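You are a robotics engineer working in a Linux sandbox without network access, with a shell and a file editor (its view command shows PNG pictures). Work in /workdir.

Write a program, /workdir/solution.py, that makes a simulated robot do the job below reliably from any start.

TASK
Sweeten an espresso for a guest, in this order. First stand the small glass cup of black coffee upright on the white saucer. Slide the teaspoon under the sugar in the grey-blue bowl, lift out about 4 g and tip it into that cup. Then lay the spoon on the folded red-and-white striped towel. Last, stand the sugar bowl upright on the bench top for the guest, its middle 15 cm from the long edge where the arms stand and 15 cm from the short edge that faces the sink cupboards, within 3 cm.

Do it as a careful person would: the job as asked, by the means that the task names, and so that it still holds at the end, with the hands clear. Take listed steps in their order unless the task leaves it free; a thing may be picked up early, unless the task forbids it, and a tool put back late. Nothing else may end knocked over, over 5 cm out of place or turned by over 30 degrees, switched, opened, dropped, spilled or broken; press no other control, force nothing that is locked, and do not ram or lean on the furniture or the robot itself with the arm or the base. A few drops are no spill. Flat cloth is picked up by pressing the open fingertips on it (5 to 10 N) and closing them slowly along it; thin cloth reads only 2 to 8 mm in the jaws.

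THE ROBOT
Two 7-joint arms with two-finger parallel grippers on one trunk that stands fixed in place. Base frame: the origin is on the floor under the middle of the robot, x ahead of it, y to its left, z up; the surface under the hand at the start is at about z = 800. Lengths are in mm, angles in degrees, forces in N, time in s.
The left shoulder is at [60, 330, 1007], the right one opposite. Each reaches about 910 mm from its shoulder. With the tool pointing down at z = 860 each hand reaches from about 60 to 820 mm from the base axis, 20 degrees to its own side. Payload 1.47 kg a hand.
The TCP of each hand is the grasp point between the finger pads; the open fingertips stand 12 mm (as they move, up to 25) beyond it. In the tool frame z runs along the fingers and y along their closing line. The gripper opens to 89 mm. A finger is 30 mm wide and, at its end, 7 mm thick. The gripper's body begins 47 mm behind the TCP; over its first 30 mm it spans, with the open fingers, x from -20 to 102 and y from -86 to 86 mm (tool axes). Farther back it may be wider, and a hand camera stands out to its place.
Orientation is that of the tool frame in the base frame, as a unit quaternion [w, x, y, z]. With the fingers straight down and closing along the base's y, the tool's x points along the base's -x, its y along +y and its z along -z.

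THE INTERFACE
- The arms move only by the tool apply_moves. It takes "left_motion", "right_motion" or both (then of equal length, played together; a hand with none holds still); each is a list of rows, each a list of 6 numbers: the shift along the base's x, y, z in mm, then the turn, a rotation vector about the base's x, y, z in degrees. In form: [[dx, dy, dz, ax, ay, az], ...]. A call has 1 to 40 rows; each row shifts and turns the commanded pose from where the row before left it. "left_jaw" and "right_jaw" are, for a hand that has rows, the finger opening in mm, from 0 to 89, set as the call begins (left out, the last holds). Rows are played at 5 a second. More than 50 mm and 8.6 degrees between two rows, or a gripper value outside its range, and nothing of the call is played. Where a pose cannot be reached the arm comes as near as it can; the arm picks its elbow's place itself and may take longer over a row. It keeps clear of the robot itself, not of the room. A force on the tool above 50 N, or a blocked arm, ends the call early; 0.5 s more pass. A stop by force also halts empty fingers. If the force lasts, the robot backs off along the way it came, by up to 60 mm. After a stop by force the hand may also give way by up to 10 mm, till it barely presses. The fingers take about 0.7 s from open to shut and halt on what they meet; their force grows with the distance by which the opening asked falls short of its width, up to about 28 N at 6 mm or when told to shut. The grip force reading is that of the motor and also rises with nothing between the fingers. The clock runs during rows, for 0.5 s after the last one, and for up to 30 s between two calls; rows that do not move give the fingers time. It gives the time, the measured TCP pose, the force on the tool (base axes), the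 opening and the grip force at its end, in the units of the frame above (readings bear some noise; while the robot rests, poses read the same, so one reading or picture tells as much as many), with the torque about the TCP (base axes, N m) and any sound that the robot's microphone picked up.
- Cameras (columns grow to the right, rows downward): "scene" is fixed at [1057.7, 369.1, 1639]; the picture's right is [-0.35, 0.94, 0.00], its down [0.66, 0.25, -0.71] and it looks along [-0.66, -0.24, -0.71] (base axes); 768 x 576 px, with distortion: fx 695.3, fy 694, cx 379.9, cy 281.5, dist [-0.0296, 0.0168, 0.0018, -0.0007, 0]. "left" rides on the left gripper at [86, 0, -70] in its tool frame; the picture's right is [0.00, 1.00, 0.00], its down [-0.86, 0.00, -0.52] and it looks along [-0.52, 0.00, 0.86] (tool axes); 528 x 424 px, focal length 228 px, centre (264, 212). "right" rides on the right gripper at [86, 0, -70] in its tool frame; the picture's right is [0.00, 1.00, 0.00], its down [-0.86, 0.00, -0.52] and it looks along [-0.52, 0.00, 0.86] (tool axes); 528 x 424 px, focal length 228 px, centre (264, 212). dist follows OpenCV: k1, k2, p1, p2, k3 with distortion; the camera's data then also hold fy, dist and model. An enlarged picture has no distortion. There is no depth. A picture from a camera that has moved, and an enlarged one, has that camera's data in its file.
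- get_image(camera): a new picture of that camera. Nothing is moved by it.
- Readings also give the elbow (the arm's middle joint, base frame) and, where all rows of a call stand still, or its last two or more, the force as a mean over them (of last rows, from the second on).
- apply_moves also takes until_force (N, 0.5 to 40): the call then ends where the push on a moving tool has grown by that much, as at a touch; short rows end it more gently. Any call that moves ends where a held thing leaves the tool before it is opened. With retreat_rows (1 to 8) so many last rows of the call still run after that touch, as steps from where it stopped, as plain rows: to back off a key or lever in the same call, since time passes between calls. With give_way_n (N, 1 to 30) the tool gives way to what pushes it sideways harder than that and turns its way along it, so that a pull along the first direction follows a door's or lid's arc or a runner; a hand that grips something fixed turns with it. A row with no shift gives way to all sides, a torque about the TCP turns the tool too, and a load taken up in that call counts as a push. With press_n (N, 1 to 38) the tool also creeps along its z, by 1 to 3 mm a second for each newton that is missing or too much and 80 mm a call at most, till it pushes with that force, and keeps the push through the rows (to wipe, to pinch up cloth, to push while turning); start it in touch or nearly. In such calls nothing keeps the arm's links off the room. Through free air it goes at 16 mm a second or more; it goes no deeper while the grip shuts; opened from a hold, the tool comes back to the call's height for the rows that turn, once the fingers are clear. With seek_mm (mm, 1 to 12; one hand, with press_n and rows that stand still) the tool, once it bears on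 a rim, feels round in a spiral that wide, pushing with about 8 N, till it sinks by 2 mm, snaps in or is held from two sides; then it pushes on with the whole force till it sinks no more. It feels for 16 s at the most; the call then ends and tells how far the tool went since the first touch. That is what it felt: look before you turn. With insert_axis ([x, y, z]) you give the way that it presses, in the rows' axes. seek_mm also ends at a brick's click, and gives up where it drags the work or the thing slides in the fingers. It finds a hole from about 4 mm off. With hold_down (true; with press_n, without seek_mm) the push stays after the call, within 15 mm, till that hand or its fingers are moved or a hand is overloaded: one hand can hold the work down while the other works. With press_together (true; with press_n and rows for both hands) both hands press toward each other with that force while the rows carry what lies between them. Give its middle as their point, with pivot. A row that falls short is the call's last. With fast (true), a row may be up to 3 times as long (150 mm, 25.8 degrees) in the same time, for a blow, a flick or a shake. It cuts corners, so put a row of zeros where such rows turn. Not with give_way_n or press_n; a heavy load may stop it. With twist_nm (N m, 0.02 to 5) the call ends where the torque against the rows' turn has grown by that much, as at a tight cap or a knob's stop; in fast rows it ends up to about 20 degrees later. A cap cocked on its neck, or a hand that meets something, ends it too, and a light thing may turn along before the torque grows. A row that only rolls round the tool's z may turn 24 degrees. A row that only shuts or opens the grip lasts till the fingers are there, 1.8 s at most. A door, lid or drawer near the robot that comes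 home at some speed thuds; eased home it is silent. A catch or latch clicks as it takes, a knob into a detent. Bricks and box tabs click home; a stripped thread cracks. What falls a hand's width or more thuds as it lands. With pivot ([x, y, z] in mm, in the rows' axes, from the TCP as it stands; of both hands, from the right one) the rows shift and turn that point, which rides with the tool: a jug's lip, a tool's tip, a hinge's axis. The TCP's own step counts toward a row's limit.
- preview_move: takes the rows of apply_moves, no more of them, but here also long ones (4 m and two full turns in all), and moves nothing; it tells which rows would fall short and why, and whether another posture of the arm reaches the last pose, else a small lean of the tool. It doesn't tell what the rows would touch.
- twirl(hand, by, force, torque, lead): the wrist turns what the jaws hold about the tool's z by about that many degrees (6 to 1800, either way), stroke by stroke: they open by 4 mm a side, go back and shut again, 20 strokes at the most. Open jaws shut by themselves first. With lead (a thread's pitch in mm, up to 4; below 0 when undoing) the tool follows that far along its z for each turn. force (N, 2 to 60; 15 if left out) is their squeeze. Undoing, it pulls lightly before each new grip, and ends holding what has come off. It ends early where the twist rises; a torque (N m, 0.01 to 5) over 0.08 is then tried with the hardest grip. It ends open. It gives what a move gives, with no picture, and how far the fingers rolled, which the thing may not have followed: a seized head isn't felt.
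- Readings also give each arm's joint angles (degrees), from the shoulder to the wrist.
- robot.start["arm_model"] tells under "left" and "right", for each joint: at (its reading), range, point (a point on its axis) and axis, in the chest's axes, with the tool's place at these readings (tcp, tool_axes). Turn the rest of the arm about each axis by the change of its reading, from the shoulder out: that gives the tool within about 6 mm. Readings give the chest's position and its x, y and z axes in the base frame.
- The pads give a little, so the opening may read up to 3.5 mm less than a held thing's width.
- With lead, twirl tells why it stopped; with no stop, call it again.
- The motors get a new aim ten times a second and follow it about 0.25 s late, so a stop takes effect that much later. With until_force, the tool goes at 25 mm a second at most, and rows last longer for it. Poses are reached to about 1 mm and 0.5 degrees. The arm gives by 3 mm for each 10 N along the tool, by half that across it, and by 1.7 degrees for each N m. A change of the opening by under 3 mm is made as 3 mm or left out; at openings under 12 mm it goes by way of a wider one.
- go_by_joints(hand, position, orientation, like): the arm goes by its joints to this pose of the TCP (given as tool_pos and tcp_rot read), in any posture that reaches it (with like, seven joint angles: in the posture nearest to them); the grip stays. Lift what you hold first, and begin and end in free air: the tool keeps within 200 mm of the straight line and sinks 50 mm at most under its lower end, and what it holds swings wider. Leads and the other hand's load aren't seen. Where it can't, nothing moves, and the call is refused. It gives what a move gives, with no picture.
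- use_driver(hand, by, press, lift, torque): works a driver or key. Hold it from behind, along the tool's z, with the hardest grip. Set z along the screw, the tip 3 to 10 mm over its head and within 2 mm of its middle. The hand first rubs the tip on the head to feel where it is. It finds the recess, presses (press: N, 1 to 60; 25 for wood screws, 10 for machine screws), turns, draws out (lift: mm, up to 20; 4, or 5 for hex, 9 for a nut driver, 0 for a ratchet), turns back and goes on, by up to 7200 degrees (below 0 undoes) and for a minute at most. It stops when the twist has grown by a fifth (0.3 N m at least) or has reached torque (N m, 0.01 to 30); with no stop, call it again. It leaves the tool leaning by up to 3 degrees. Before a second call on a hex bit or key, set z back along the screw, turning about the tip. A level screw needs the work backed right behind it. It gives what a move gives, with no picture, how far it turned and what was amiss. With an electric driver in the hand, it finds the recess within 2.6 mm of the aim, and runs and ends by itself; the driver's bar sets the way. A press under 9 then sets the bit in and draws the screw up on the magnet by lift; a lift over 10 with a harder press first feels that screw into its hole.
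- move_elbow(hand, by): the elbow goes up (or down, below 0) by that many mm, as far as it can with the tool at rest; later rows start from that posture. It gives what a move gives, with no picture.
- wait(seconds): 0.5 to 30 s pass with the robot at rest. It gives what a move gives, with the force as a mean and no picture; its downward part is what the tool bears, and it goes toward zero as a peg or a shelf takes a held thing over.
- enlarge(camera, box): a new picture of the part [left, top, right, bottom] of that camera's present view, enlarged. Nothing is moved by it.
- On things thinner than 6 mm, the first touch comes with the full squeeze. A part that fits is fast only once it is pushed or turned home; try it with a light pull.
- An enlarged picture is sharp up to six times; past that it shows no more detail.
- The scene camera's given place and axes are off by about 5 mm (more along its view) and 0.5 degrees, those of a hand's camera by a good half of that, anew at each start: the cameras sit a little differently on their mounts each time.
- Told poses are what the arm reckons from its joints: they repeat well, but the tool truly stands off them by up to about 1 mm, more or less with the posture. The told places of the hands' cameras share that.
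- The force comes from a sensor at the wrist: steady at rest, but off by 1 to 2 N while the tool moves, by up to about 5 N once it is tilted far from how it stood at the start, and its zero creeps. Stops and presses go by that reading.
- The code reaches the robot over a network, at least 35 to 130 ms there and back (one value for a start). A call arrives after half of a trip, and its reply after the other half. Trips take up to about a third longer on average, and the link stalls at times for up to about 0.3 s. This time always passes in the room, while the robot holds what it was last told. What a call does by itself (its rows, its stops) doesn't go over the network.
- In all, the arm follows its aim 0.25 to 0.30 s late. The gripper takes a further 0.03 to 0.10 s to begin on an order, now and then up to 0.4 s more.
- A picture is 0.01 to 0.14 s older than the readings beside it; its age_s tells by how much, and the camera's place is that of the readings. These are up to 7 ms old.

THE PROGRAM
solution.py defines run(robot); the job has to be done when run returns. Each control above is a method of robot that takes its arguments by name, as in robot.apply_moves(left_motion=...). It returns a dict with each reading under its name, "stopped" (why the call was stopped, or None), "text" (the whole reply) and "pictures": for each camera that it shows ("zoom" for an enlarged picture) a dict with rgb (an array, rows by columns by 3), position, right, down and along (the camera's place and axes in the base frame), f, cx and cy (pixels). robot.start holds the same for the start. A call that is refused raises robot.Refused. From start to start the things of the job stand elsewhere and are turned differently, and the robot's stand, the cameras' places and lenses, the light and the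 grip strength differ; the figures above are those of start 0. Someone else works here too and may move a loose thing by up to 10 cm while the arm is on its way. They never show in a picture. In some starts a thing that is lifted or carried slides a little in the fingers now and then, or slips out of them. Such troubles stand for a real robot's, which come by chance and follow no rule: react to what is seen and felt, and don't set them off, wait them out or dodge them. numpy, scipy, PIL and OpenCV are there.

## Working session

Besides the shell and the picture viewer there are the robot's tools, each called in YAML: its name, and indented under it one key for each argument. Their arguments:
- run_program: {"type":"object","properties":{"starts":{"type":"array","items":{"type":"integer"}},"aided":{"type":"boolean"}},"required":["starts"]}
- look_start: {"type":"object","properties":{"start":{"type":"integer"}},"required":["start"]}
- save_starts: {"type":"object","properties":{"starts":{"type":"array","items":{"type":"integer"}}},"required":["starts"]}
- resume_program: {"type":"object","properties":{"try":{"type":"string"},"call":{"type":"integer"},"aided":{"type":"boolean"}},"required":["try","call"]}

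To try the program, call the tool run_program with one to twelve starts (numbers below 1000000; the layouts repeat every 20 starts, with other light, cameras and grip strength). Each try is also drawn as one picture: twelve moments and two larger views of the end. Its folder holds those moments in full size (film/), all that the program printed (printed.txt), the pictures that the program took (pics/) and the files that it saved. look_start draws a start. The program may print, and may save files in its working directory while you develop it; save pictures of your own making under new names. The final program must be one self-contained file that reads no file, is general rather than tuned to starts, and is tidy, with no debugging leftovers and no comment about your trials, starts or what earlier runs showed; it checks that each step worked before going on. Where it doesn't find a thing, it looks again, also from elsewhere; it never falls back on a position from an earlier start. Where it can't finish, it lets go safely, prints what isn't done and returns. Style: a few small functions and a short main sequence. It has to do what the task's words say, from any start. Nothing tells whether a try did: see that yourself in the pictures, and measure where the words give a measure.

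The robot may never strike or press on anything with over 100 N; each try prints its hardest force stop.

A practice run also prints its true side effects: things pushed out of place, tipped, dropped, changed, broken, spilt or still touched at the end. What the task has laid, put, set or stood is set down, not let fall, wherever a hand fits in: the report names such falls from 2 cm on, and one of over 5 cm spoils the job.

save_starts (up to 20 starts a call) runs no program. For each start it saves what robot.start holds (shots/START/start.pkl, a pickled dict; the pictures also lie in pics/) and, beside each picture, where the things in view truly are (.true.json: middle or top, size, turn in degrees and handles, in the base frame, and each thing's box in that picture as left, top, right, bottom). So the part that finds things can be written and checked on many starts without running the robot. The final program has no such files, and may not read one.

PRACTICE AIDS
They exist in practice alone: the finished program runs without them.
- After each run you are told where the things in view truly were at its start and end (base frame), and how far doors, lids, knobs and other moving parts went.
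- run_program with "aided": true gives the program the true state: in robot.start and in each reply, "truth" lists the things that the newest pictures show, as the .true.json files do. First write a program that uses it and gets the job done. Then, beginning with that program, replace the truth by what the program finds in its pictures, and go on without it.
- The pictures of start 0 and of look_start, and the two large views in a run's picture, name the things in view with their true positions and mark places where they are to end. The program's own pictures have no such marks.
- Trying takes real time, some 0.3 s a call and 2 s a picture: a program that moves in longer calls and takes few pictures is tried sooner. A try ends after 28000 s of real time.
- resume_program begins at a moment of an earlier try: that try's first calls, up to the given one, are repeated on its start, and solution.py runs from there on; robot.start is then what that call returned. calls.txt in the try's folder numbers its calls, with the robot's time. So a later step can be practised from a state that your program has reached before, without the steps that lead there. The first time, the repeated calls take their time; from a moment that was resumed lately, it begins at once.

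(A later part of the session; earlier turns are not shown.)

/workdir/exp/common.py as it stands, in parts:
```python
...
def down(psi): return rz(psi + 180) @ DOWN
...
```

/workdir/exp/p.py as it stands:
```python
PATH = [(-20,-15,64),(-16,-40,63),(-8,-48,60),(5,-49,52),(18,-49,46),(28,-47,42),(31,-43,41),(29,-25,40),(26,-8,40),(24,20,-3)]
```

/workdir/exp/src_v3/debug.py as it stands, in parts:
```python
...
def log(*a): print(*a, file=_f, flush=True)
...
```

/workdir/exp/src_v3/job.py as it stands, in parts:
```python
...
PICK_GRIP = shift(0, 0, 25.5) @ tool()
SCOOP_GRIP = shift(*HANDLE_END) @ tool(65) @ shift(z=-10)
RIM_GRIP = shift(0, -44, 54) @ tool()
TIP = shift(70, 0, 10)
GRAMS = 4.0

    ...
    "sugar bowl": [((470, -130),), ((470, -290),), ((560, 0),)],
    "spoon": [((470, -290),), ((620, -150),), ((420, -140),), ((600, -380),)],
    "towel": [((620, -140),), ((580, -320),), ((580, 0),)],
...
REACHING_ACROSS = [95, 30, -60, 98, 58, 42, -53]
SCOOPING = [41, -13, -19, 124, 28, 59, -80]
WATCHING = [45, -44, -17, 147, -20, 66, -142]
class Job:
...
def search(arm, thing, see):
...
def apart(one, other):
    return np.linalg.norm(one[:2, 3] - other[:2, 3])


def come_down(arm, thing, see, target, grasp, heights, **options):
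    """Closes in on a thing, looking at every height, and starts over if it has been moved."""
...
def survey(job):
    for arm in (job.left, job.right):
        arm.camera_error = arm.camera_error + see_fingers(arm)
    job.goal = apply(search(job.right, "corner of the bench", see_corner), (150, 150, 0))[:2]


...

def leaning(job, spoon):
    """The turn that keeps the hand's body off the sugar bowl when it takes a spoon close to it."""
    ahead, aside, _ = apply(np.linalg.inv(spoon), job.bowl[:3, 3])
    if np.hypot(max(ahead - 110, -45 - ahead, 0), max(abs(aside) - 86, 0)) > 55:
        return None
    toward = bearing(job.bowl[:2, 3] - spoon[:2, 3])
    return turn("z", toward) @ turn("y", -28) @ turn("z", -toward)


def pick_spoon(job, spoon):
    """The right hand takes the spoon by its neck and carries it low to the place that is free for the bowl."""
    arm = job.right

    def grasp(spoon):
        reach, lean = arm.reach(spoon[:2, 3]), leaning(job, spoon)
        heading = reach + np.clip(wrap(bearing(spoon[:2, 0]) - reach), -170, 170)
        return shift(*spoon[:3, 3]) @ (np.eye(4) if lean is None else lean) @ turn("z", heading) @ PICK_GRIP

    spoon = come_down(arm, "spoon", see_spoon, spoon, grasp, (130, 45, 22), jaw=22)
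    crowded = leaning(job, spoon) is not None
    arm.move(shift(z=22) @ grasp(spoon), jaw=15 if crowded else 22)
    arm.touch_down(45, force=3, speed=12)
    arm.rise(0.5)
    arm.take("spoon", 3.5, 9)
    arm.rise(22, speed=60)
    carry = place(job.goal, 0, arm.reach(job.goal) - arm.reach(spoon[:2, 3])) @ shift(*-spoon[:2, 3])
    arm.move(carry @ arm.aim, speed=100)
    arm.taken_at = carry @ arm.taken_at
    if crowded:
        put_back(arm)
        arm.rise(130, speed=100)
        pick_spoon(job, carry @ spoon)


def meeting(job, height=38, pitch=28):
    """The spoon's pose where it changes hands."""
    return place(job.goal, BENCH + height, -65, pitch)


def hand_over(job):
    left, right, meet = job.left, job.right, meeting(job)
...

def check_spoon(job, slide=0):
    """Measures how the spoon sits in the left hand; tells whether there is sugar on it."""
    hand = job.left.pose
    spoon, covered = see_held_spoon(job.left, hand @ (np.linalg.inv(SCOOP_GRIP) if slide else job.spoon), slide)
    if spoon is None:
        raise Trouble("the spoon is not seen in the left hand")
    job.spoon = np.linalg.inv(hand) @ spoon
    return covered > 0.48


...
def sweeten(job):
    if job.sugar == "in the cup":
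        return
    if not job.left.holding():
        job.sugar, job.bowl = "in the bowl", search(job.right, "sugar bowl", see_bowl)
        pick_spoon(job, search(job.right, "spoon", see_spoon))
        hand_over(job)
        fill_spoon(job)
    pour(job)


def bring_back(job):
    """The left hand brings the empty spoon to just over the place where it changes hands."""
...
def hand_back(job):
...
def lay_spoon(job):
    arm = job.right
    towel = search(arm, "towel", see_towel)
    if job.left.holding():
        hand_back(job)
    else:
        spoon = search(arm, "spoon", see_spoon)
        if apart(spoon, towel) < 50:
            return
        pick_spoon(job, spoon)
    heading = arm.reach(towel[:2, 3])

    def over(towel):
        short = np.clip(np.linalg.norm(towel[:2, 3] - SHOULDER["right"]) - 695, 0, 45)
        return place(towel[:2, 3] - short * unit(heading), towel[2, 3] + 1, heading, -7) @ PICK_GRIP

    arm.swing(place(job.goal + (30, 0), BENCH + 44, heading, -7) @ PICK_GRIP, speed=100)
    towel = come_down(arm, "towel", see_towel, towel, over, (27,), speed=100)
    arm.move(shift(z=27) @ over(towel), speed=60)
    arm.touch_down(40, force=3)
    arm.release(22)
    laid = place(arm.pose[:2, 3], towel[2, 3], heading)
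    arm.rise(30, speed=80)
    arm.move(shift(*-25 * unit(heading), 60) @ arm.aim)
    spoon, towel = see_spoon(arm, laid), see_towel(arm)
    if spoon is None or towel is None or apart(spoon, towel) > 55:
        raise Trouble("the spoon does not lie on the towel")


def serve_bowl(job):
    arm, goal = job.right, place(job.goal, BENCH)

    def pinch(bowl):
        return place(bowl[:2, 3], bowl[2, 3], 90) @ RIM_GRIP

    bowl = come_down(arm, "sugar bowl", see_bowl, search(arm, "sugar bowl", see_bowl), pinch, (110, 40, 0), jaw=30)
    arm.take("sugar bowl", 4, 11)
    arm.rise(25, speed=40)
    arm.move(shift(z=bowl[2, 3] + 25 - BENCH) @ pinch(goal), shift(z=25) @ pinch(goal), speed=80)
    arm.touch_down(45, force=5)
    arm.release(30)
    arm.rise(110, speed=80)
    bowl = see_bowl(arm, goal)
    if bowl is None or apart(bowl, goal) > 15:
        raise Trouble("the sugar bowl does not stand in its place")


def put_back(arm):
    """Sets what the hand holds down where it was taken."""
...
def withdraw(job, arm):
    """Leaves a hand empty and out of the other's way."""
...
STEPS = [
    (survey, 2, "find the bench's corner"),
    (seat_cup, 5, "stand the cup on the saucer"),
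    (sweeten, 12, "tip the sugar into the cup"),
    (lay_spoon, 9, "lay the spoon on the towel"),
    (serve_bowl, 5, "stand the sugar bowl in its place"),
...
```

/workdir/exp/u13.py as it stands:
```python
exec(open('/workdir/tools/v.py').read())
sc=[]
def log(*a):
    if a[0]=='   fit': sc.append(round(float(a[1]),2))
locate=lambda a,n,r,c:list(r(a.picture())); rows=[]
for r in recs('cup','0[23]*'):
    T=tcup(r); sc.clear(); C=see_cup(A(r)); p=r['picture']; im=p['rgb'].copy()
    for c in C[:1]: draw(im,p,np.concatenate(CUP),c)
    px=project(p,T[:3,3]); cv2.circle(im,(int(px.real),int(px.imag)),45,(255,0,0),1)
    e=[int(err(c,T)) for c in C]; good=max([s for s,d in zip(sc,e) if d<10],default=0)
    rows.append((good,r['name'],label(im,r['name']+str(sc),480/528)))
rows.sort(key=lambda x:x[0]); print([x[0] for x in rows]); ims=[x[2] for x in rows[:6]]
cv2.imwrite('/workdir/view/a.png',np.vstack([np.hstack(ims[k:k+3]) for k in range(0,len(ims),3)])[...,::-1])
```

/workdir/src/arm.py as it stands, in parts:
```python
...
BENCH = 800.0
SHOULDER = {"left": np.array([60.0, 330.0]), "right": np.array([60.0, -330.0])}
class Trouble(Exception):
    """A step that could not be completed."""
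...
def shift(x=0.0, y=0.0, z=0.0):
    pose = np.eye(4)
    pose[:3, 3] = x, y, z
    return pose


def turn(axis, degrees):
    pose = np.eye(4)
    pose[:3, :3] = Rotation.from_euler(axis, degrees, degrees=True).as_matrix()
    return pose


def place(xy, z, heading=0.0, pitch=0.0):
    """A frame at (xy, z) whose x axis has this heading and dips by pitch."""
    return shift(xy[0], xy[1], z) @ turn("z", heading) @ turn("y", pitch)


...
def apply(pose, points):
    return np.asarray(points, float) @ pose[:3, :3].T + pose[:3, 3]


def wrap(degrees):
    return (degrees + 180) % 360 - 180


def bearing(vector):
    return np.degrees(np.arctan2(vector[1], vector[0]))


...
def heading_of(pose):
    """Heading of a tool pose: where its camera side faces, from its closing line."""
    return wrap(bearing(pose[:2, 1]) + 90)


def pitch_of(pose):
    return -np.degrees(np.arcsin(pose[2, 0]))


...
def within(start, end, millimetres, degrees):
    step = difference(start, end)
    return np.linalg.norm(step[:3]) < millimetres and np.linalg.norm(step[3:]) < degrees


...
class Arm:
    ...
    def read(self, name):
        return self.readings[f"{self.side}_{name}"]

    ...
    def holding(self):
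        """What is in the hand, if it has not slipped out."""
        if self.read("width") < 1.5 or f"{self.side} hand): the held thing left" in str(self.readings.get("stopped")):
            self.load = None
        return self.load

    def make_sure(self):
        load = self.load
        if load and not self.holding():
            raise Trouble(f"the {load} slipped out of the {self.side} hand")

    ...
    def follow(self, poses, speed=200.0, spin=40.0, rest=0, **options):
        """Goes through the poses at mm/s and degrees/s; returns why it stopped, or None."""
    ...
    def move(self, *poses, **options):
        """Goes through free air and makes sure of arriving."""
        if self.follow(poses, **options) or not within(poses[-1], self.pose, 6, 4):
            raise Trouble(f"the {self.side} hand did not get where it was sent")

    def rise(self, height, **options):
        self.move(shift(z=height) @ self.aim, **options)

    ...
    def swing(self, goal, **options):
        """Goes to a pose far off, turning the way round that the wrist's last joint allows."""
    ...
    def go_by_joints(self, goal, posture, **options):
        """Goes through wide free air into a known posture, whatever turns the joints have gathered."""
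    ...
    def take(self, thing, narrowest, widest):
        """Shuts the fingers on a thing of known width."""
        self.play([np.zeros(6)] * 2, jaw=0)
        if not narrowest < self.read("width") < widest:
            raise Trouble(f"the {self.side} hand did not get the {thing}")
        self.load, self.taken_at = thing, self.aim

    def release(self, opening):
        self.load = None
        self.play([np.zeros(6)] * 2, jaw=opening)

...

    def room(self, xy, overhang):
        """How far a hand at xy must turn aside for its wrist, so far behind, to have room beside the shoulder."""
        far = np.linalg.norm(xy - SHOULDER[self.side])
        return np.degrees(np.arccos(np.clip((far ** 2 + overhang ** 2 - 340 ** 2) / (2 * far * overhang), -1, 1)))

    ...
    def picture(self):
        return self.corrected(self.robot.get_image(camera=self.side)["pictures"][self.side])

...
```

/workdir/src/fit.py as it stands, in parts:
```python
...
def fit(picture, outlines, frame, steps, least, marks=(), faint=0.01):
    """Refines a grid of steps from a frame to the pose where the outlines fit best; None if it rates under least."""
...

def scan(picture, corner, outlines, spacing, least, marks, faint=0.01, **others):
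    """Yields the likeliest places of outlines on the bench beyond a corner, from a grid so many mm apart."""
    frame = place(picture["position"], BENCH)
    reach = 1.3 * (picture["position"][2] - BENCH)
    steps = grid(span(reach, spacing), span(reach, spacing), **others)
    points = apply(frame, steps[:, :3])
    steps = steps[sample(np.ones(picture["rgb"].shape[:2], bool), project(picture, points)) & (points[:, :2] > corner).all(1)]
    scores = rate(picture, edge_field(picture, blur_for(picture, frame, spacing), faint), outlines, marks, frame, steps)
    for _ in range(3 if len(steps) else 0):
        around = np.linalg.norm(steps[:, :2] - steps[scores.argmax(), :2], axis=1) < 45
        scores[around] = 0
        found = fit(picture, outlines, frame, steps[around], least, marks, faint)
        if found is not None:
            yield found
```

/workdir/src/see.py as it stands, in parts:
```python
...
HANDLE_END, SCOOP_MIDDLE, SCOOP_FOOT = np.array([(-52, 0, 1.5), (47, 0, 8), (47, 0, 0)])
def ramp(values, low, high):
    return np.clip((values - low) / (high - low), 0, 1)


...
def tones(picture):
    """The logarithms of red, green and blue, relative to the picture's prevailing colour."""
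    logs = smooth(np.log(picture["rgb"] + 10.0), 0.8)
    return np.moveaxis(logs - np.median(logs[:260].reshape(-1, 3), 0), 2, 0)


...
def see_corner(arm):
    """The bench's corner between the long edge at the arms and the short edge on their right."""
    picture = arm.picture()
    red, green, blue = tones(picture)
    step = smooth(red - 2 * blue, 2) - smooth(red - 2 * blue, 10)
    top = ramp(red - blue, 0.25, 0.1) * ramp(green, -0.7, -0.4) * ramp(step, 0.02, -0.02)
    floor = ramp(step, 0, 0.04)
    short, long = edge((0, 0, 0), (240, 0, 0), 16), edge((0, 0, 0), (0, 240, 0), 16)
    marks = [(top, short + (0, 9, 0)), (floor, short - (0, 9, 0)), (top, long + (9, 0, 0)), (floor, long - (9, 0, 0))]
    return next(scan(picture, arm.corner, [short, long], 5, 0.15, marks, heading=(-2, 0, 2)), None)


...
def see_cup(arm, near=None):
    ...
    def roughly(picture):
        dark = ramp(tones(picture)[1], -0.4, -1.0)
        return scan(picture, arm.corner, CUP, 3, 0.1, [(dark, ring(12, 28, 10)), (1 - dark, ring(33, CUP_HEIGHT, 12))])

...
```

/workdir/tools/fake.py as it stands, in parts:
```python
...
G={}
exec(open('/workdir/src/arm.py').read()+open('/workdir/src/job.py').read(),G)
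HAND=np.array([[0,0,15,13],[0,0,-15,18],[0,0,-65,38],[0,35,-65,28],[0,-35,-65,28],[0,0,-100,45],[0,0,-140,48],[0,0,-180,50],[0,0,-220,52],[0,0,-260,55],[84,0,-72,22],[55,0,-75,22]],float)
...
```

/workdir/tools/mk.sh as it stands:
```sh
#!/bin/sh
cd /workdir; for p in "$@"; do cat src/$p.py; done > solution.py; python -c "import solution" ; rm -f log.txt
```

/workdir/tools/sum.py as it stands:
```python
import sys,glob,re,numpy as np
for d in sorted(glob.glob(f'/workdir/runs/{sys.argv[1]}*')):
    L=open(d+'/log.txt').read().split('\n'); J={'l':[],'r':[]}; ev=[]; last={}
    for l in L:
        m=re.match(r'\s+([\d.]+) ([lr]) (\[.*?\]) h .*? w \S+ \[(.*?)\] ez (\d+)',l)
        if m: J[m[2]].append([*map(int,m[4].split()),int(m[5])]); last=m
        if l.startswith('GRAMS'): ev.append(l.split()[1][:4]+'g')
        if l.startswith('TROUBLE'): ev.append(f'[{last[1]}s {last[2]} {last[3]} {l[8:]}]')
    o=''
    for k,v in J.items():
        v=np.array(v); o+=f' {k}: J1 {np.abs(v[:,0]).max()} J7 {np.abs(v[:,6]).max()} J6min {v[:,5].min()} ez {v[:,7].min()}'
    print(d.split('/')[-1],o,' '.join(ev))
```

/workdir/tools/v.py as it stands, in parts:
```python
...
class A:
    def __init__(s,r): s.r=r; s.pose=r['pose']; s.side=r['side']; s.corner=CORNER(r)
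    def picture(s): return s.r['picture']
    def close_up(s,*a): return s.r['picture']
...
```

View /workdir/view/a.png

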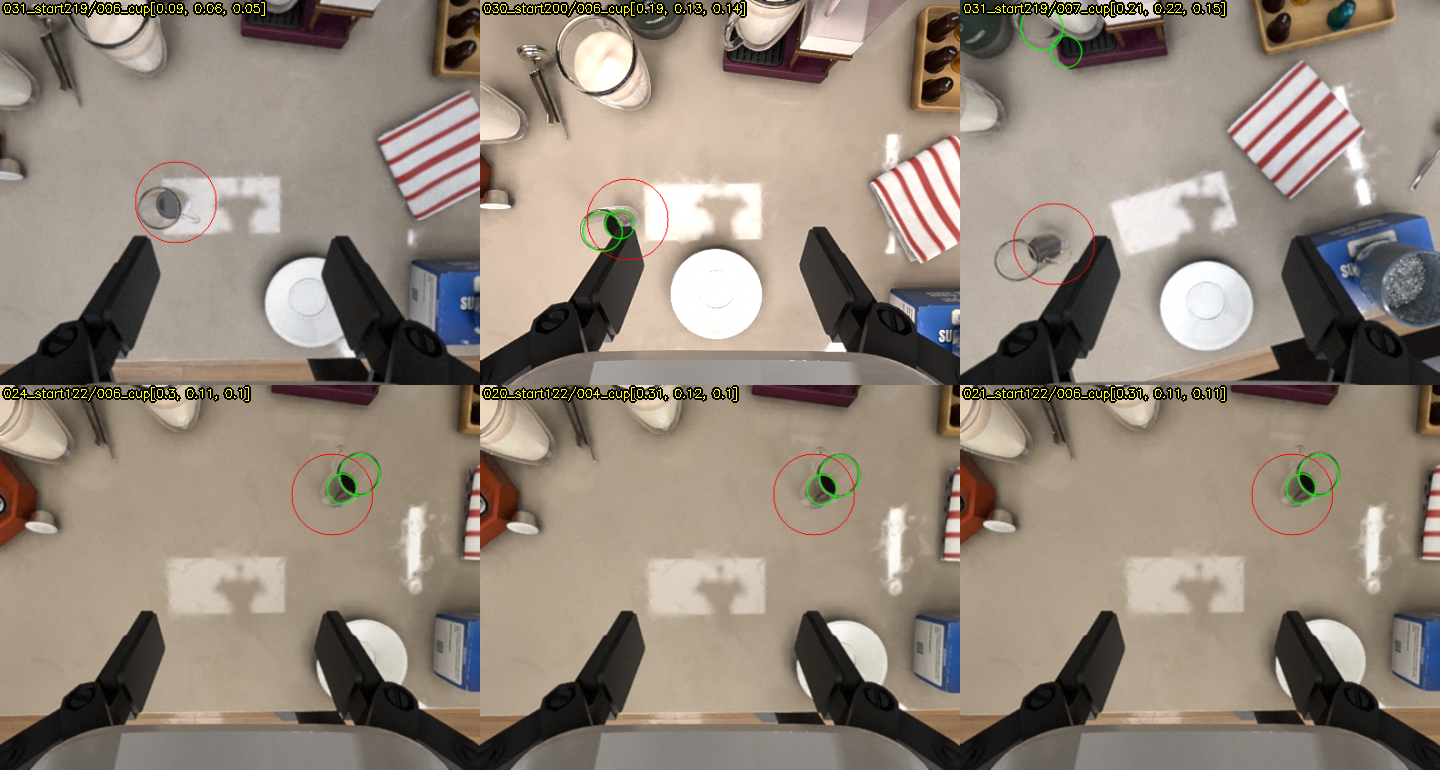

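```bash
cd /workdir && python - <<'E'
s=open('src/see.py').read()
s=s.replace("dark = ramp(tones(picture)[1], -0.4, -1.0)","dark = ramp(tones(picture)[1], -0.2, -0.7)").replace("CUP, 3, 0.1,","CUP, 3, 0.08,")
s=s.replace("scan(picture, arm.corner, ","scan(picture, arm.serves, ")
open('src/see.py','w').write(s)
s=open('src/fit.py').read()
s=s.replace('''def scan(picture, corner, outlines, spacing, least, marks, faint=0.01, **others):
    """Yields the likeliest places of outlines on the bench beyond a corner, from a grid so many mm apart."""''','''def scan(picture, allowed, outlines, spacing, least, marks, faint=0.01, **others):
    """Yields the likeliest places of outlines on the allowed part of the bench, from a grid so many mm apart."""''')
s=s.replace("& (points[:, :2] > corner).all(1)]","& allowed(points[:, :2])]")
open('src/fit.py','w').write(s)
s=open('src/arm.py').read()
s=s.replace('''    def room(self''','''    def serves(self, places):
        """Which places are on the bench and within reach."""
        return (places > self.corner).all(1) & (np.linalg.norm(places - SHOULDER[self.side], axis=1) < 810)

    def room(self''')
open('src/arm.py','w').write(s)
s=open('tools/v.py').read()
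s=s.replace("    def picture(s)","    serves=Arm.serves\n    def picture(s)")
open('tools/v.py','w').write(s)

s=open('src/job.py').read()
s=s.replace('''    job.goal = apply(search(job.right, "corner of the bench", see_corner), (150, 150, 0))[:2]
''','''    corner = search(job.right, "corner of the bench", see_corner)
    job.left.corner = job.right.corner = corner[:2, 3]
    job.goal = apply(corner, (150, 150, 0))[:2]
''')
a=s.index('def leaning'); b=s.index('def check_spoon')
s=s[:a]+'''def leaning(job, spoon):
    """The turn that keeps the hand's body off the bowl or the cup when it takes a spoon close to one."""
    for vessel in (job.bowl, job.cup):
        toward = vessel[:2, 3] - spoon[:2, 3]
        ahead, aside, _ = apply(turn("z", -bearing(spoon[:2, 0])), (*toward, 0))
        if np.hypot(max(ahead - 110, -45 - ahead, 0), max(abs(aside) - 86, 0)) < 55:
            return turn("z", bearing(toward)) @ turn("y", -28) @ turn("z", -bearing(toward))
    return None


def spoon_grasp(job, spoon):
    """Fingers across the spoon's neck, and square to it if it is propped up steeply."""
    reach, lean = job.right.reach(spoon[:2, 3]), leaning(job, spoon)
    heading = reach + np.clip(wrap(bearing(spoon[:2, 0]) - reach), -170, 170)
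    if pitch_of(spoon) > STEEP:
        return place(spoon[:2, 3], spoon[2, 3], heading, pitch_of(spoon)) @ PICK_GRIP
    lying = shift(*spoon[:2, 3], apply(spoon, SCOOP_FOOT)[2])
    return lying @ (np.eye(4) if lean is None else lean) @ turn("z", heading) @ PICK_GRIP


def pick_spoon(job, spoon):
    """The right hand takes the spoon and carries it to the place that is free for the bowl; tells if it is face down."""
    arm = job.right
    spoon = come_down(arm, "spoon", see_spoon, spoon, lambda spoon: spoon_grasp(job, spoon), (130, 45, 22), jaw=22)
    crowded, pitch = leaning(job, spoon) is not None, pitch_of(spoon)
    arm.move(shift(z=22) @ spoon_grasp(job, spoon), jaw=15 if crowded else 22)
    arm.follow([shift(z=-25 if pitch > STEEP else -45) @ arm.aim], speed=12, until_force=3)
    arm.rise(0.5)
    arm.take("spoon", 3.5, 9)
    grip = np.linalg.inv(place(spoon[:2, 3], apply(spoon, SCOOP_FOOT)[2], heading_of(arm.aim))) @ arm.aim
    free = place(job.goal, BENCH, arm.reach(job.goal) + wrap(heading_of(arm.aim) - arm.reach(spoon[:2, 3])))
    landing = free @ (PICK_GRIP if pitch > STEEP else grip)
    behind_box = spoon[1, 3] > job.bowl[1, 3] - 90 and pitch < STEEP or spoon[1, 3] > job.bowl[1, 3]
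    arm.rise(135 if behind_box else 22, speed=60)
    arm.move(shift(z=max(22, arm.aim[2, 3] - landing[2, 3])) @ landing, speed=100)
    arm.taken_at = landing
    if crowded or pitch > STEEP or (abs(pitch) > RAISED and apart(spoon, free) > 30):
        put_back(arm)
        arm.rise(130, speed=100)
        return pick_spoon(job, free @ turn("z", bearing(spoon[:2, 0]) - heading_of(arm.taken_at)))
    return pitch > RAISED


def meeting(job, height=38, pitch=28):
    """The spoon's pose where it changes hands."""
    return place(job.goal, BENCH + height, -65, pitch)


def hand_over(job, face_down):
    """The left hand takes the spoon's end; for a spoon that is face down it comes rolled over, and then rolls back."""
    left, right = job.left, job.right
    meet = meeting(job, 100, 65) if face_down else meeting(job)
    grasp = meet @ (FACE_DOWN if face_down else np.eye(4)) @ SCOOP_GRIP
    right.swing(meeting(job, 22, 0) @ PICK_GRIP)
    right.taken_at = meeting(job, 0, 0) @ PICK_GRIP
    right.move(meet @ PICK_GRIP)
    left.go_by_joints(shift(0, 60, 100) @ grasp @ shift(z=-70), ROLLED_OVER if face_down else REACHING_ACROSS)
    left.move(grasp @ shift(z=-70), jaw=24)
    right.make_sure()
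    left.move(grasp, speed=60)
    left.take("spoon", 6, 11)
    left.taken_at, job.spoon = meeting(job, 14, 15) @ SCOOP_GRIP, np.linalg.inv(SCOOP_GRIP)
    right.release(24)
    right.move(right.aim @ shift(z=-40), shift(0, -100, 100) @ right.aim @ shift(z=-40))
    if face_down:
        left.move(*[grasp @ turn("z", roll) for roll in (60, 120, 180)])
        left.move(meeting(job, 60) @ SCOOP_GRIP, speed=80)
    check_spoon(job, slide=10)
    if not within(job.spoon, np.linalg.inv(SCOOP_GRIP), 22, 24):
        raise Trouble("the spoon sits askew in the left hand")


'''+s[b:]
s=s.replace('''        pick_spoon(job, search(job.right, "spoon", see_spoon))
        hand_over(job)
''','''        hand_over(job, face_down=pick_spoon(job, search(job.right, "spoon", see_spoon)))
        job.left.rise(70, speed=60)
''')
s=s.replace('''    if job.left.holding():
        hand_back(job)
    else:
        spoon = search(arm, "spoon", see_spoon)
        if apart(spoon, towel) < 50:
            return
        pick_spoon(job, spoon)
''','''    if not job.left.holding():
        spoon = search(arm, "spoon", see_spoon)
        if apart(spoon, towel) < 50:
            return
        if pick_spoon(job, spoon):
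            hand_over(job, face_down=True)
    if job.left.holding():
        hand_back(job)
''')
s=s.replace("TIP = shift(70, 0, 10)\n","FACE_DOWN = place((0, 0), 15.6, 0, 4.6) @ turn(\"x\", 180)\nTIP = shift(70, 0, 10)\nRAISED, STEEP = 4.5, 16\n")
s=s.replace("SCOOPING =","ROLLED_OVER = [95, 30, -60, 98, 58, 42, 127]\nSCOOPING =")
s=s.replace("((420, -140),), ((600, -380),)]","((420, -140),), ((600, -380),), ((480, 80),)]")
s=s.replace('''    arm.move(shift(z=bowl[2, 3] + 25 - BENCH) @ pinch(goal), shift(z=25) @ pinch(goal), speed=80)
''','''    past_box = job.goal + (bowl[:2, 3] - job.goal) * 85 / max(85, apart(bowl, goal))
    arm.move(pinch(place(past_box, bowl[2, 3] + 25)), shift(z=25) @ pinch(goal), speed=80)
''')
open('src/job.py','w').write(s)
E
python exp/u13.py; grep -n "" runs/031_start215/calls.txt | sed -n '108,128p' | cut -c1-140
```

```text
[0.2, 0.3, 0.4, 0.4, 0.4, 0.4, 0.41, 0.41, 0.43, 0.45, 0.46, 0.47, 0.47, 0.49, 0.5, 0.5, 0.53, 0.54, 0.55, 0.56, 0.57, 0.57, 0.58, 0.6, 0.6, 0.6, 0.61, 0.62, 0.63, 0.73, 0.74, 0.74, 0.75]
108:108 177.9 s enlarge
109:109 182.3 s go_by_joints
110:110 183.7 s apply_moves
111:111 185.3 s apply_moves
112:112 188.0 s apply_moves
113:113 192.5 s apply_moves
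114:114 199.8 s apply_moves
115:115 202.0 s apply_moves
116:116 202.2 s enlarge
117:117 203.8 s apply_moves
118:118 203.9 s enlarge
119:119 206.5 s apply_moves
120:120 208.2 s apply_moves
121:121 212.2 s apply_moves
122:122 212.3 s enlarge
123:123 212.7 s enlarge
124:124 221.2 s apply_moves
125:125 225.2 s apply_moves
126:126 225.3 s enlarge
127:127 230.9 s apply_moves
128:128 231.0 s get_image
```

```bash
cd /workdir && python - <<'E'
s=open('src/job.py').read()
a=s.index('def leaning'); b=s.index('def meeting')
s=s[:a]+'''def settled(spoon):
    """The spoon's pose, taken as level unless it is propped up steeply."""
    level = place(spoon[:2, 3], apply(spoon, SCOOP_FOOT)[2], bearing(spoon[:2, 0]))
    return spoon if pitch_of(spoon) > STEEP else level


def leaning(job, spoon):
    """The turn that keeps the hand's body off the bowl or the cup when it takes a spoon lying close to one."""
    for vessel in (job.bowl, job.cup):
        ahead, aside, _ = apply(np.linalg.inv(spoon), vessel[:3, 3])
        if pitch_of(spoon) <= STEEP and np.hypot(max(ahead - 110, -45 - ahead, 0), max(abs(aside) - 86, 0)) < 55:
            toward = bearing(vessel[:2, 3] - spoon[:2, 3])
            return turn("z", toward) @ turn("y", -28) @ turn("z", -toward)
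    return None


def spoon_grasp(job, spoon):
    """The right hand's pose with its fingers across the spoon's neck."""
    spoon, reach = settled(spoon), job.right.reach(spoon[:2, 3])
    heading, lean = reach + np.clip(wrap(bearing(spoon[:2, 0]) - reach), -170, 170), leaning(job, spoon)
    return shift(*spoon[:3, 3]) @ (np.eye(4) if lean is None else lean) @ place((0, 0), 0, heading, pitch_of(spoon)) @ PICK_GRIP


def pick_spoon(job, spoon):
    """The right hand takes the spoon to the place that is free for the bowl; tells whether it lay face down.

    On the bare bench a raised handle means face down, so a spoon that lay awkwardly is put there and taken anew."""
    arm = job.right
    for _ in range(3):
        spoon = come_down(arm, "spoon", see_spoon, spoon, lambda spoon: spoon_grasp(job, spoon), (130, 45, 22), jaw=22)
        pitch, spoon = pitch_of(spoon), settled(spoon)
        crowded = leaning(job, spoon) is not None
        arm.move(shift(z=22) @ spoon_grasp(job, spoon), jaw=15 if crowded else 22)
        arm.follow([shift(z=-25 if pitch > STEEP else -45) @ arm.aim], speed=12, until_force=3)
        arm.rise(0.5)
        arm.take("spoon", 3.5, 9)
        free = place(job.goal, BENCH, bearing(spoon[:2, 0]) + arm.reach(job.goal) - arm.reach(spoon[:2, 3]))
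        landing = free @ np.linalg.inv(spoon) @ arm.aim
        arm.rise(135 if spoon[1, 3] > job.bowl[1, 3] - 90 else 22, speed=60)
        arm.move(shift(z=arm.aim[2, 3] - landing[2, 3]) @ landing, speed=100)
        arm.taken_at = landing
        if not crowded and (abs(pitch) < RAISED or (pitch < STEEP and apart(spoon, free) < 30)):
            return pitch > RAISED
        put_back(arm)
        arm.rise(130, speed=100)
        spoon = free
    raise Trouble("the spoon could not be taken squarely")


'''+s[b:]
open('src/job.py','w').write(s)
E
cat > src/x.py <<'E'


def flip(job):
    job.cup = place((450, 300), 806); job.bowl = search(job.right, "sugar bowl", see_bowl)
    down = pick_spoon(job, search(job.right, "spoon", see_spoon)); log('FACE DOWN', down)
    hand_over(job, True)
    bring_back(job); put_back(job.left); withdraw(job, job.left); withdraw(job, job.right)


STEPS[1:] = [(flip, 3, 'flip'), (lay_spoon, 4, 'lay')]
E
tools/mk.sh arm fit see debug job x
```

```text
(no output)
```

run_program:
  starts: [202,207,211]
  aided: true

```text
start 202: the program ran to its end; ended at 272 s after 147 calls; force stops 0; side effects: teaspoon tipped; picture: runs/032_start202/film.png
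truly, at the start (base frame, mm): small glass cup middle [771.0, 165.0, 838.0], turned 20.0 degrees; saucer middle [475.0, 120.0, 810.0], turned 160.0 degrees; teaspoon middle [591.0, -328.0, 807.0], turned -25.0 degrees; sugar bowl middle [500.0, -100.0, 883.0], turned -90.0 degrees; folded tea towel middle [720.0, -138.0, 808.0], turned 177.0 degrees; coffee bench front top [520.0, 470.0, 800.0], turned -90.0 degrees; sugar box middle [500.0, -100.0, 827.0], turned -90.0 degrees; steam machine brew button middle [738.0, 697.0, 1031.0], slid to -0.0 (shut 0.0, open 2.0); folding cup shelf middle [701.0, 778.0, 945.0], turned to 92.0 degrees (shut 0.0, open 92.0); steam machine capsule lid middle [777.0, 757.0, 1105.0], turned to -0.0 degrees (shut 0.0, open 100.0); steam wand middle [771.0, 707.0, 940.0], turned to 0.0 degrees (shut 0.0, open 72.0)
truly, at the end (base frame, mm): small glass cup middle [771.0, 165.0, 838.0], turned 20.0 degrees; saucer middle [475.0, 120.0, 810.0], turned 160.0 degrees; teaspoon middle [530.0, -320.0, 808.0], turned -65.0 degrees; sugar bowl middle [500.0, -100.0, 883.0], turned -90.0 degrees; folded tea towel middle [720.0, -138.0, 808.0], turned 177.0 degrees; coffee bench front top [520.0, 470.0, 800.0], turned -90.0 degrees; sugar box middle [500.0, -100.0, 827.0], turned -90.0 degrees; steam machine brew button middle [738.0, 697.0, 1031.0], slid to -0.0 (shut 0.0, open 2.0); used vanilla coffee capsule middle [717.0, 637.0, 814.0], turned -86.0 degrees
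truly, parts that move: steam machine brew button slides from 0 (shut) to 2 (open) mm: -0 at the start, -0 to -0 on the way, -0 at the end; folding cup shelf turns from 0 (shut) to 92 (open) degrees: 92 at the start, 92 to 92 on the way, 92 at the end; steam machine capsule lid turns from 0 (shut) to 100 (open) degrees: -0 at the start, -0 to -0 on the way, -0 at the end; steam wand turns from 0 (shut) to 72 (open) degrees: 0 at the start, 0 to 0 on the way, 0 at the end
The right hand did not get where it was sent.
The right hand did not get where it was sent.
The right hand did not get where it was sent.
Stopped: every attempt failed. Not done: flip; lay

start 207: the program ran to its end; ended at 193 s after 109 calls; force stops 0; side effects: none; picture: runs/032_start207/film.png
truly, at the start (base frame, mm): small glass cup middle [700.0, 472.0, 838.0], turned -160.0 degrees; saucer middle [433.0, 385.0, 810.0], turned 20.0 degrees; teaspoon middle [412.0, -246.0, 807.0], turned 156.0 degrees; sugar bowl middle [450.0, -50.0, 883.0], turned -90.0 degrees; folded tea towel middle [647.0, -90.0, 808.0], turned 5.0 degrees; coffee bench front top [470.0, 520.0, 800.0], turned -90.0 degrees; sugar box middle [450.0, -50.0, 827.0], turned -90.0 degrees; cup size dial middle [682.0, 745.0, 1063.0], turned to -50.0 degrees (shut -50.0, open 50.0); steam machine brew button middle [688.0, 747.0, 1031.0], slid to -0.0 (shut 0.0, open 2.0); folding cup shelf middle [651.0, 829.0, 945.0], turned to 92.0 degrees (shut 0.0, open 92.0); steam machine capsule lid middle [727.0, 808.0, 1105.0], turned to -0.0 degrees (shut 0.0, open 100.0)
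truly, at the end (base frame, mm): small glass cup middle [700.0, 472.0, 838.0], turned -160.0 degrees; saucer middle [433.0, 385.0, 810.0], turned 20.0 degrees; teaspoon middle [647.0, -92.0, 824.0], turned 22.0 degrees; sugar bowl middle [450.0, -50.0, 883.0], turned -90.0 degrees; folded tea towel middle [647.0, -89.0, 808.0], turned 5.0 degrees; coffee bench front top [470.0, 520.0, 800.0], turned -90.0 degrees; sugar box middle [450.0, -50.0, 827.0], turned -90.0 degrees; decaf coffee capsule middle [824.0, -116.0, 818.0], turned 55.0 degrees; dark coffee capsule middle [833.0, -21.0, 818.0], turned -38.0 degrees; decaf coffee capsule middle [873.0, -118.0, 818.0], turned -180.0 degrees; mild coffee capsule middle [877.0, -69.0, 818.0], turned 104.0 degrees; wooden capsule tray middle [875.0, -95.0, 809.0], turned -93.0 degrees; vanilla coffee capsule middle [872.0, -169.0, 818.0], turned 105.0 degrees; dark coffee capsule middle [878.0, -25.0, 818.0], turned 62.0 degrees; decaf coffee capsule middle [922.0, -121.0, 818.0], turned -97.0 degrees; mild coffee capsule middle [925.0, -73.0, 818.0], turned 19.0 degrees
truly, parts that move: cup size dial turns from -50 (shut) to 50 (open) degrees: -50 at the start, -50 to -50 on the way, -50 at the end; steam machine brew button slides from 0 (shut) to 2 (open) mm: -0 at the start, -0 to -0 on the way, -0 at the end; folding cup shelf turns from 0 (shut) to 92 (open) degrees: 92 at the start, 92 to 92 on the way, 92 at the end; steam machine capsule lid turns from 0 (shut) to 100 (open) degrees: -0 at the start, -0 to -0 on the way, -0 at the end
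The job is done.

start 211: the program ran to its end; ended at 297 s after 170 calls; force stops 0; side effects: teaspoon tipped; picture: runs/032_start211/film.png
truly, at the start (base frame, mm): small glass cup middle [776.0, 287.0, 838.0], turned -167.0 degrees; saucer middle [537.0, 363.0, 810.0], turned 168.0 degrees; teaspoon middle [404.0, -266.0, 807.0], turned 92.0 degrees; sugar bowl middle [500.0, -100.0, 883.0], turned -90.0 degrees; folded tea towel middle [690.0, -117.0, 808.0], turned -110.0 degrees; coffee bench front top [520.0, 470.0, 800.0], turned -90.0 degrees; sugar box middle [500.0, -100.0, 827.0], turned -90.0 degrees; folding cup shelf middle [701.0, 778.0, 945.0], turned to 92.0 degrees (shut 0.0, open 92.0)
truly, at the end (base frame, mm): small glass cup middle [776.0, 287.0, 838.0], turned -167.0 degrees; saucer middle [537.0, 363.0, 810.0], turned 168.0 degrees; teaspoon middle [519.0, -255.0, 808.0], turned -134.0 degrees; sugar bowl middle [500.0, -100.0, 883.0], turned -90.0 degrees; folded tea towel middle [690.0, -117.0, 808.0], turned -110.0 degrees; coffee bench front top [520.0, 470.0, 800.0], turned -90.0 degrees; sugar box middle [500.0, -100.0, 827.0], turned -90.0 degrees; used vanilla coffee capsule middle [717.0, 637.0, 814.0], turned -86.0 degrees
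truly, parts that move: folding cup shelf turns from 0 (shut) to 92 (open) degrees: 92 at the start, 92 to 92 on the way, 92 at the end
The right hand did not get where it was sent.
The right hand did not get where it was sent.
The right hand did not get where it was sent.
Stopped: every attempt failed. Not done: flip; lay
```

```bash
cd /workdir && python tools/sum.py 032; for s in 207 202 211; do echo == $s; grep -v "rec \|fit " runs/032_start$s/log.txt | awk '/STEP flip/{n++} n==1' | awk '/FACE DOWN/{f=1} f' | head -$([ $s = 207 ] && echo 60 || echo 22) | cut -c1-150; done
```

```text
032_start202  l: J1 96 J7 176 J6min 3 ez 1063 r: J1 129 J7 148 J6min 40 ez 1070 [66.9s r [ 556. -465. 1014.] the right hand did not get where it was sent] [149.1s r [ 553. -472. 1018.] the right hand did not get where it was sent] [233.4s r [ 553. -473. 1020.] the right hand did not get where it was sent]
032_start207  l: J1 121 J7 138 J6min 9 ez 1213 r: J1 89 J7 146 J6min 37 ez 1185 
032_start211  l: J1 95 J7 176 J6min 5 ez 1060 r: J1 137 J7 175 J6min 30 ez 1067 [98.7s r [ 557. -470. 1017.] the right hand did not get where it was sent] [176.9s r [ 556. -468. 1013.] the right hand did not get where it was sent] [259.2s r [ 556. -468. 1014.] the right hand did not get where it was sent]
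== 207
FACE DOWN False
   43.0 r [ 481. -280.  848.] h -65 F [-0.1, -0.6, -0.1] w 6.8 [ 89  16 -83 136  22  44  55] ez 1288 
   45.4 r [ 490. -302.  911.] h -65 F [-0.4, -0.2, -2.8] w 6.8 [ 16  40 -45  97  57 118  22] ez 1209 
BY JOINTS from [-52 -13   1 103   0  91 129]
   50.3 l [ 454. -164. 1111.] h 115 F [0.5, 0.4, -0.4] w 88.9 [121   7 -74 109  38  29 138] ez 1296 
   51.5 l [ 456. -224. 1012.] h 115 F [0.7, 0.6, 0.0] w 23.7 [100  25 -52 104  66  25 122] ez 1258 
   53.5 l [ 475. -269.  961.] h 115 F [0.3, 0.1, -0.3] w 23.7 [ 92  38 -46  93  76  27 118] ez 1214 
   54.7 l [ 475. -269.  961.] h 115 F [0.1, 0.1, -0.1] w 8.8 [ 92  38 -46  93  76  27 118] ez 1214 
   55.9 r [ 490. -301.  911.] h -65 F [-0.3, -0.4, -2.7] w 23.9 [ 16  40 -45  98  57 118  22] ez 1210 
   57.5 r [ 506. -433. 1027.] h -65 F [-0.1, -0.5, -3.0] w 23.9 [ -7  46 -44  65  56 141  28] ez 1185 
   62.8 l [ 475. -269.  961.] h -65 F [0.3, 0.1, -0.2] w 8.8 [ 78  32 -26  95  61  18 -56] ez 1230 
   64.4 l [ 460. -234.  894.] h -65 F [0.4, 0.0, -0.3] w 8.8 [ 79  33 -26 101  58  19 -55] ez 1228 
SEE held_spoon [ 6.2  2.3 -0. ] [ 0.   6.1 10.1] 0.28 [-6.2  0.4  7.8]
   65.7 l [ 455. -229.  883.] h -60 F [0.6, 0.4, -0.3] w 8.8 [ 70  31 -15 103  78  14 -68] ez 1232 
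   66.5 l [ 455. -229.  883.] h -60 F [0.5, 0.1, -0.3] w 8.8 [ 70  31 -15 103  78  15 -68] ez 1232 
   67.7 l [ 456. -229.  884.] h -65 F [0.4, 0.2, -0.4] w 8.8 [  69   31  -12  101  106    9 -106] ez 1230 
   68.7 l [ 457. -228.  861.] h -65 F [0.3, 0.3, -0.3] w 8.8 [  70   34  -13  100  114   10 -112] ez 1221 
   71.7 l [ 455. -228.  842.] h -65 F [-1.1, 1.2, 3.9] w 8.8 [  70   36  -14  100  118   12 -116] ez 1213 stopped in row 13 (left hand): the force on 
   72.9 l [ 456. -228.  842.] h -65 F [-0.2, 0.3, 1.6] w 24.7 [  70   36  -14  100  118   12 -116] ez 1213 
   74.1 l [ 456. -228.  842.] h -65 F [0.6, -0.1, 2.1] w 36.9 [  70   36  -14  100  117   12 -116] ez 1213 
   75.5 l [ 439. -194.  874.] h -65 F [0.8, 0.0, -0.5] w 36.9 [  71   27  -15  109  118   12 -118] ez 1246 
   77.5 l [ 440. -193. 1009.] h -65 F [0.3, 0.3, -0.4] w 36.9 [ 73  11 -16 115  65   9 -67] ez 1284 
   81.2 l [ 450.  391. 1047.] h -46 F [0.1, 0.4, -0.4] w 88.9 [ 26 -36 -39 136   2  57 -57] ez 1268 
BY JOINTS from [ 26 -36 -39 136   2  57 -57]
   84.5 l [ 450.  391. 1048.] h -47 F [0.3, 0.3, -0.5] w 88.9 [ 19 -33 -34 136   7  58 -62] ez 1277 
   86.1 r [ 505. -433. 1028.] h -65 F [-0.2, -0.5, -2.3] w 35.9 [ -7  46 -44  65  56 141  28] ez 1185 
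   90.7 r [ 463. -423. 1047.] h 33 F [-0.6, -0.7, 0.6] w 88.9 [ 39 -44 -50 136 -18  54 -33] ez 1240 
BY JOINTS from [ 39 -44 -50 136 -18  54 -33]
   92.7 r [ 464. -423. 1048.] h 32 F [-0.7, -0.8, 0.3] w 88.9 [ 12 -30 -30 136   7  52 -52] ez 1283 
STEP lay_spoon
   95.7 r [ 579. -155. 1048.] h 19 F [-0.6, -1.1, 0.4] w 88.9 [ 18  -6   1 121   0  37   0] ez 1304 
   towel size (138.1097869873047, 156.92633056640625)
SEE towel [647.3 -92.3 816. ] 0 err [ 0.3 -2.3]
   98.3 r [ 449. -326. 1048.] h 59 F [-0.8, -1.0, -0.3] w 88.9 [ 19 -30 -27 135  14  60 -70] ez 1284 
   shades [np.float32(0.96), np.float32(0.81)] pitch 5.0
SEE spoon [ 485.1 -274.2  804.1] -65 err [1.1 0.8]
   108.4 r [ 484. -275.  956.] h -65 F [-0.3, -0.6, 0.1] w 21.6 [ -9  -8  16 127   2  60  71] ez 1304 
   shades [np.float32(0.97), np.float32(0.82)] pitch 6.0
SEE spoon [ 484.3 -274.7  804.9] -64 err [0.3 0.3]
   112.9 r [ 484. -275.  871.] h -65 F [-0.1, -0.4, 0.2] w 21.6 [ -8   0  16 134   0  46  72] ez 1300 
   shades [np.float32(0.92), np.float32(0.9)] pitch 8.4
SEE spoon [ 484.  -277.3  806.8] -67 err [ 0.  -2.3]
   114.8 r [ 484. -277.  848.] h -67 F [-0.6, -0.2, 0.1] w 21.6 [ -8   3  15 135  -1  42  74] ez 1297 
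   shades [np.float32(0.99), np.float32(0.88)] pitch 0.1
SEE spoon [ 495.2 -271.4  800.1] -77 err [11.2  3.6]
   117.2 r [ 484. -278.  956.] h -67 F [0.0, -0.3, 0.2] w 21.6 [ -8  -7  15 127   2  61  72] ez 1304 
   118.2 r [ 495. -272.  955.] h -77 F [-0.4, -0.8, 0.1] w 21.6 [ -8  -5  16 124   2  61  83] ez 1303 
   shades [np.float32(0.96), np.float32(0.84)] pitch 4.9
SEE spoon [ 485.2 -275.2  804. ] -65 err [ 1.2 -0.2]
   122.7 r [ 484. -276.  871.] h -65 F [-0.2, -0.2, 0.0] w 21.6 [ -8   0  15 134   0  46  72] ez 1300 
   shades [np.float32(0.93), np.float32(0.9)] pitch 8.4
SEE spoon [ 484.  -277.3  806.9] -67 err [-0.  -2.3]
   124.6 r [ 484. -277.  848.] h -66 F [-0.3, -0.5, 0.2] w 21.6 [ -8   2  15 136  -1  42  74] ez 1298 
   shades [np.float32(0.94), np.float32(0.9)] pitch 7.8
SEE spoon [ 484.1 -277.2  806.4] -67 err [ 0.1 -2.2]
   125.8 r [ 484. -278.  848.] h -67 F [-0.3, -0.4, 0.5] w 21.6 [ -8   3  15 135  -1  42  75] ez 1297 
   128.7 r [ 484. -277.  825.] h -67 F [-0.2, -0.5, 0.7] w 21.6 [ -8   6  15 136  -2  38  76] ez 1294 stopped in row 11 (right hand): the force on the
   129.5 r [ 484. -277.  825.] h -67 F [-0.5, -0.6, 0.5] w 21.6 [ -8   6  15 136  -2  38  76] ez 1294 
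   130.9 r [ 484. -277.  825.] h -67 F [-0.5, -0.3, 0.0] w 6.5 [ -8   6  15 136  -2  38  76] ez 1294 
   131.8 r [ 484. -278.  847.] h -67 F [-0.5, -0.4, -0.4] w 6.5 [ -8   3  15 135  -1  42  75] ez 1297 
== 202
FACE DOWN False
   51.1 r [ 530. -328.  847.] h -65 F [-0.1, 0.0, -0.2] w 6.7 [ 49  15 -50 126  16  45  54] ez 1282 
   53.6 r [ 539. -348.  911.] h -65 F [0.8, 0.5, -0.5] w 6.7 [ -2  46 -31  78  54 121  29] ez 1176 
BY JOINTS from [-40 -14   3 107   1  87 143]
   57.9 l [ 503. -210. 1111.] h 115 F [-0.4, 0.3, -0.6] w 88.8 [ 96  25 -58  91  56  40 130] ez 1261 
   59.9 l [ 504. -271. 1011.] h 115 F [-0.3, 0.3, -0.4] w 24.1 [ 87  38 -46  86  67  33 125] ez 1217 
   61.8 l [ 525. -316.  962.] h 115 F [-0.3, 0.7, -0.1] w 24.1 [ 81  50 -43  73  72  34 127] ez 1164 
   63.3 l [ 525. -316.  962.] h 115 F [-0.4, 0.6, 0.1] w 8.9 [ 81  50 -43  73  72  34 127] ez 1164 
   64.5 r [ 540. -348.  911.] h -65 F [0.6, 0.3, -0.5] w 24.1 [ -2  47 -31  78  54 120  29] ez 1176 
   66.9 r [ 556. -465. 1014.] h -65 F [0.8, 0.3, -0.6] w 24.1 [-30  68 -21  21  66 145  54] ez 1072 
TROUBLE the right hand did not get where it was sent
   68.9 r [ 555. -466. 1014.] h -65 F [0.7, 0.2, -0.5] w 35.9 [-30  68 -21  21  66 145  54] ez 1072 
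   73.6 r [ 463. -424. 1048.] h 32 F [1.0, -0.4, -0.3] w 88.4 [-28 -26   3 135  30  58 -70] ez 1294 
BY JOINTS from [-28 -26   3 135  30  58 -70]
   76.0 r [ 464. -422. 1049.] h 33 F [1.1, -0.7, -0.4] w 88.4 [ 13 -31 -30 136   7  52 -53] ez 1282 
   78.8 l [ 520. -306.  939.] h 157 F [-0.9, 0.5, -0.2] w 8.9 [ 90  58 -59  76  84  38 176] ez 1139 
   79.6 l [ 520. -306.  939.] h 157 F [-0.9, 0.6, -0.2] w 8.9 [ 90  58 -59  76  84  38 176] ez 1139 
   84.4 l [ 514. -296.  939.] h 112 F [0.2, 0.2, 0.3] w 8.9 [ 53  71 -42  22  70  82 154] ez 1065 
   87.3 l [ 513. -295.  922.] h 112 F [-0.3, 0.2, 0.4] w 8.9 [ 57  68 -42  31  69  80 150] ez 1079 stopped in row 11 (left hand): the force on the too
   88.7 l [ 513. -295.  922.] h 112 F [0.0, 0.1, 0.0] w 24.8 [ 57  68 -42  31  69  80 150] ez 1079 
   90.2 l [ 522. -270.  965.] h 112 F [0.1, 0.3, 0.1] w 24.8 [ 56  63 -42  35  68  83 149] ez 1106 
   91.8 l [ 521. -268.  994.] h 112 F [0.3, 0.2, 0.0] w 24.8 [ 51  66 -40  22  67  88 155] ez 1091 
== 211
FACE DOWN False
   84.3 r [ 531. -329.  848.] h -65 F [-0.2, -0.3, -0.2] w 6.8 [ 127  -17 -125  126  -19   46   79] ez 1279 
   86.8 r [ 541. -349.  911.] h -65 F [0.5, 0.0, -1.1] w 6.8 [ 120  -57 -123   84    9   96   60] ez 1142 
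BY JOINTS from [-41 -15  -2 114   0  81 137]
   91.2 l [ 505. -213. 1110.] h 115 F [-0.2, 0.4, 0.4] w 88.8 [ 95  26 -58  90  56  41 130] ez 1259 
   92.6 l [ 505. -272. 1010.] h 115 F [-0.2, 0.3, 0.3] w 24.1 [ 87  38 -46  86  68  33 125] ez 1215 
   94.4 l [ 526. -317.  962.] h 115 F [0.5, 0.6, 0.6] w 24.1 [ 81  51 -43  72  72  34 127] ez 1162 
   95.7 l [ 526. -317.  962.] h 115 F [1.4, 1.0, 0.3] w 8.8 [ 81  51 -43  72  72  34 127] ez 1162 
   97.0 r [ 541. -350.  911.] h -65 F [0.8, -0.3, -1.3] w 24.1 [ 120  -57 -123   84    9   96   60] ez 1141 
   98.7 r [ 557. -470. 1017.] h -65 F [0.7, -0.1, -1.1] w 24.1 [ 137  -72 -124   21    5  136   69] ez 1068 
TROUBLE the right hand did not get where it was sent
   100.0 r [ 556. -470. 1016.] h -65 F [0.9, -0.1, -1.0] w 36.0 [ 137  -72 -124   21    6  137   69] ez 1068 
   104.6 r [ 464. -423. 1048.] h 32 F [0.2, 0.1, -0.4] w 88.4 [ 50 -55 -55 134 -32  60 -22] ez 1201 
BY JOINTS from [ 50 -55 -55 134 -32  60 -22]
   107.1 r [ 464. -423. 1049.] h 32 F [-0.1, -0.3, 0.2] w 88.4 [ 13 -30 -30 136   7  52 -52] ez 1282 
   112.5 l [ 510. -283.  882.] h -65 F [0.1, 0.4, 0.2] w 8.8 [ 72  46 -25  82  54  25 -49] ez 1176 
   113.4 l [ 510. -283.  882.] h -65 F [0.1, 0.3, 0.3] w 8.8 [ 72  46 -25  82  54  25 -49] ez 1176 
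   114.6 l [ 507. -277.  882.] h -65 F [0.0, -0.4, 0.1] w 8.8 [ 60  42  -3  87  80   8 -84] ez 1190 
   115.7 l [ 506. -276.  860.] h -65 F [0.0, 0.2, 0.5] w 8.8 [ 58  44   0  86  85   6 -90] ez 1180 
   118.8 l [ 506. -276.  842.] h -65 F [-0.4, 0.3, 3.1] w 8.8 [ 56  46   1  84  88   5 -94] ez 1172 stopped in row 12 (left hand): the force on the to
   120.0 l [ 506. -275.  842.] h -65 F [-1.1, -0.4, 2.9] w 24.8 [ 57  46   1  85  88   5 -94] ez 1172 
   121.6 l [ 491. -242.  875.] h -65 F [0.0, 0.1, 0.0] w 24.8 [  54   37    3   94   94    5 -100] ez 1211 
```

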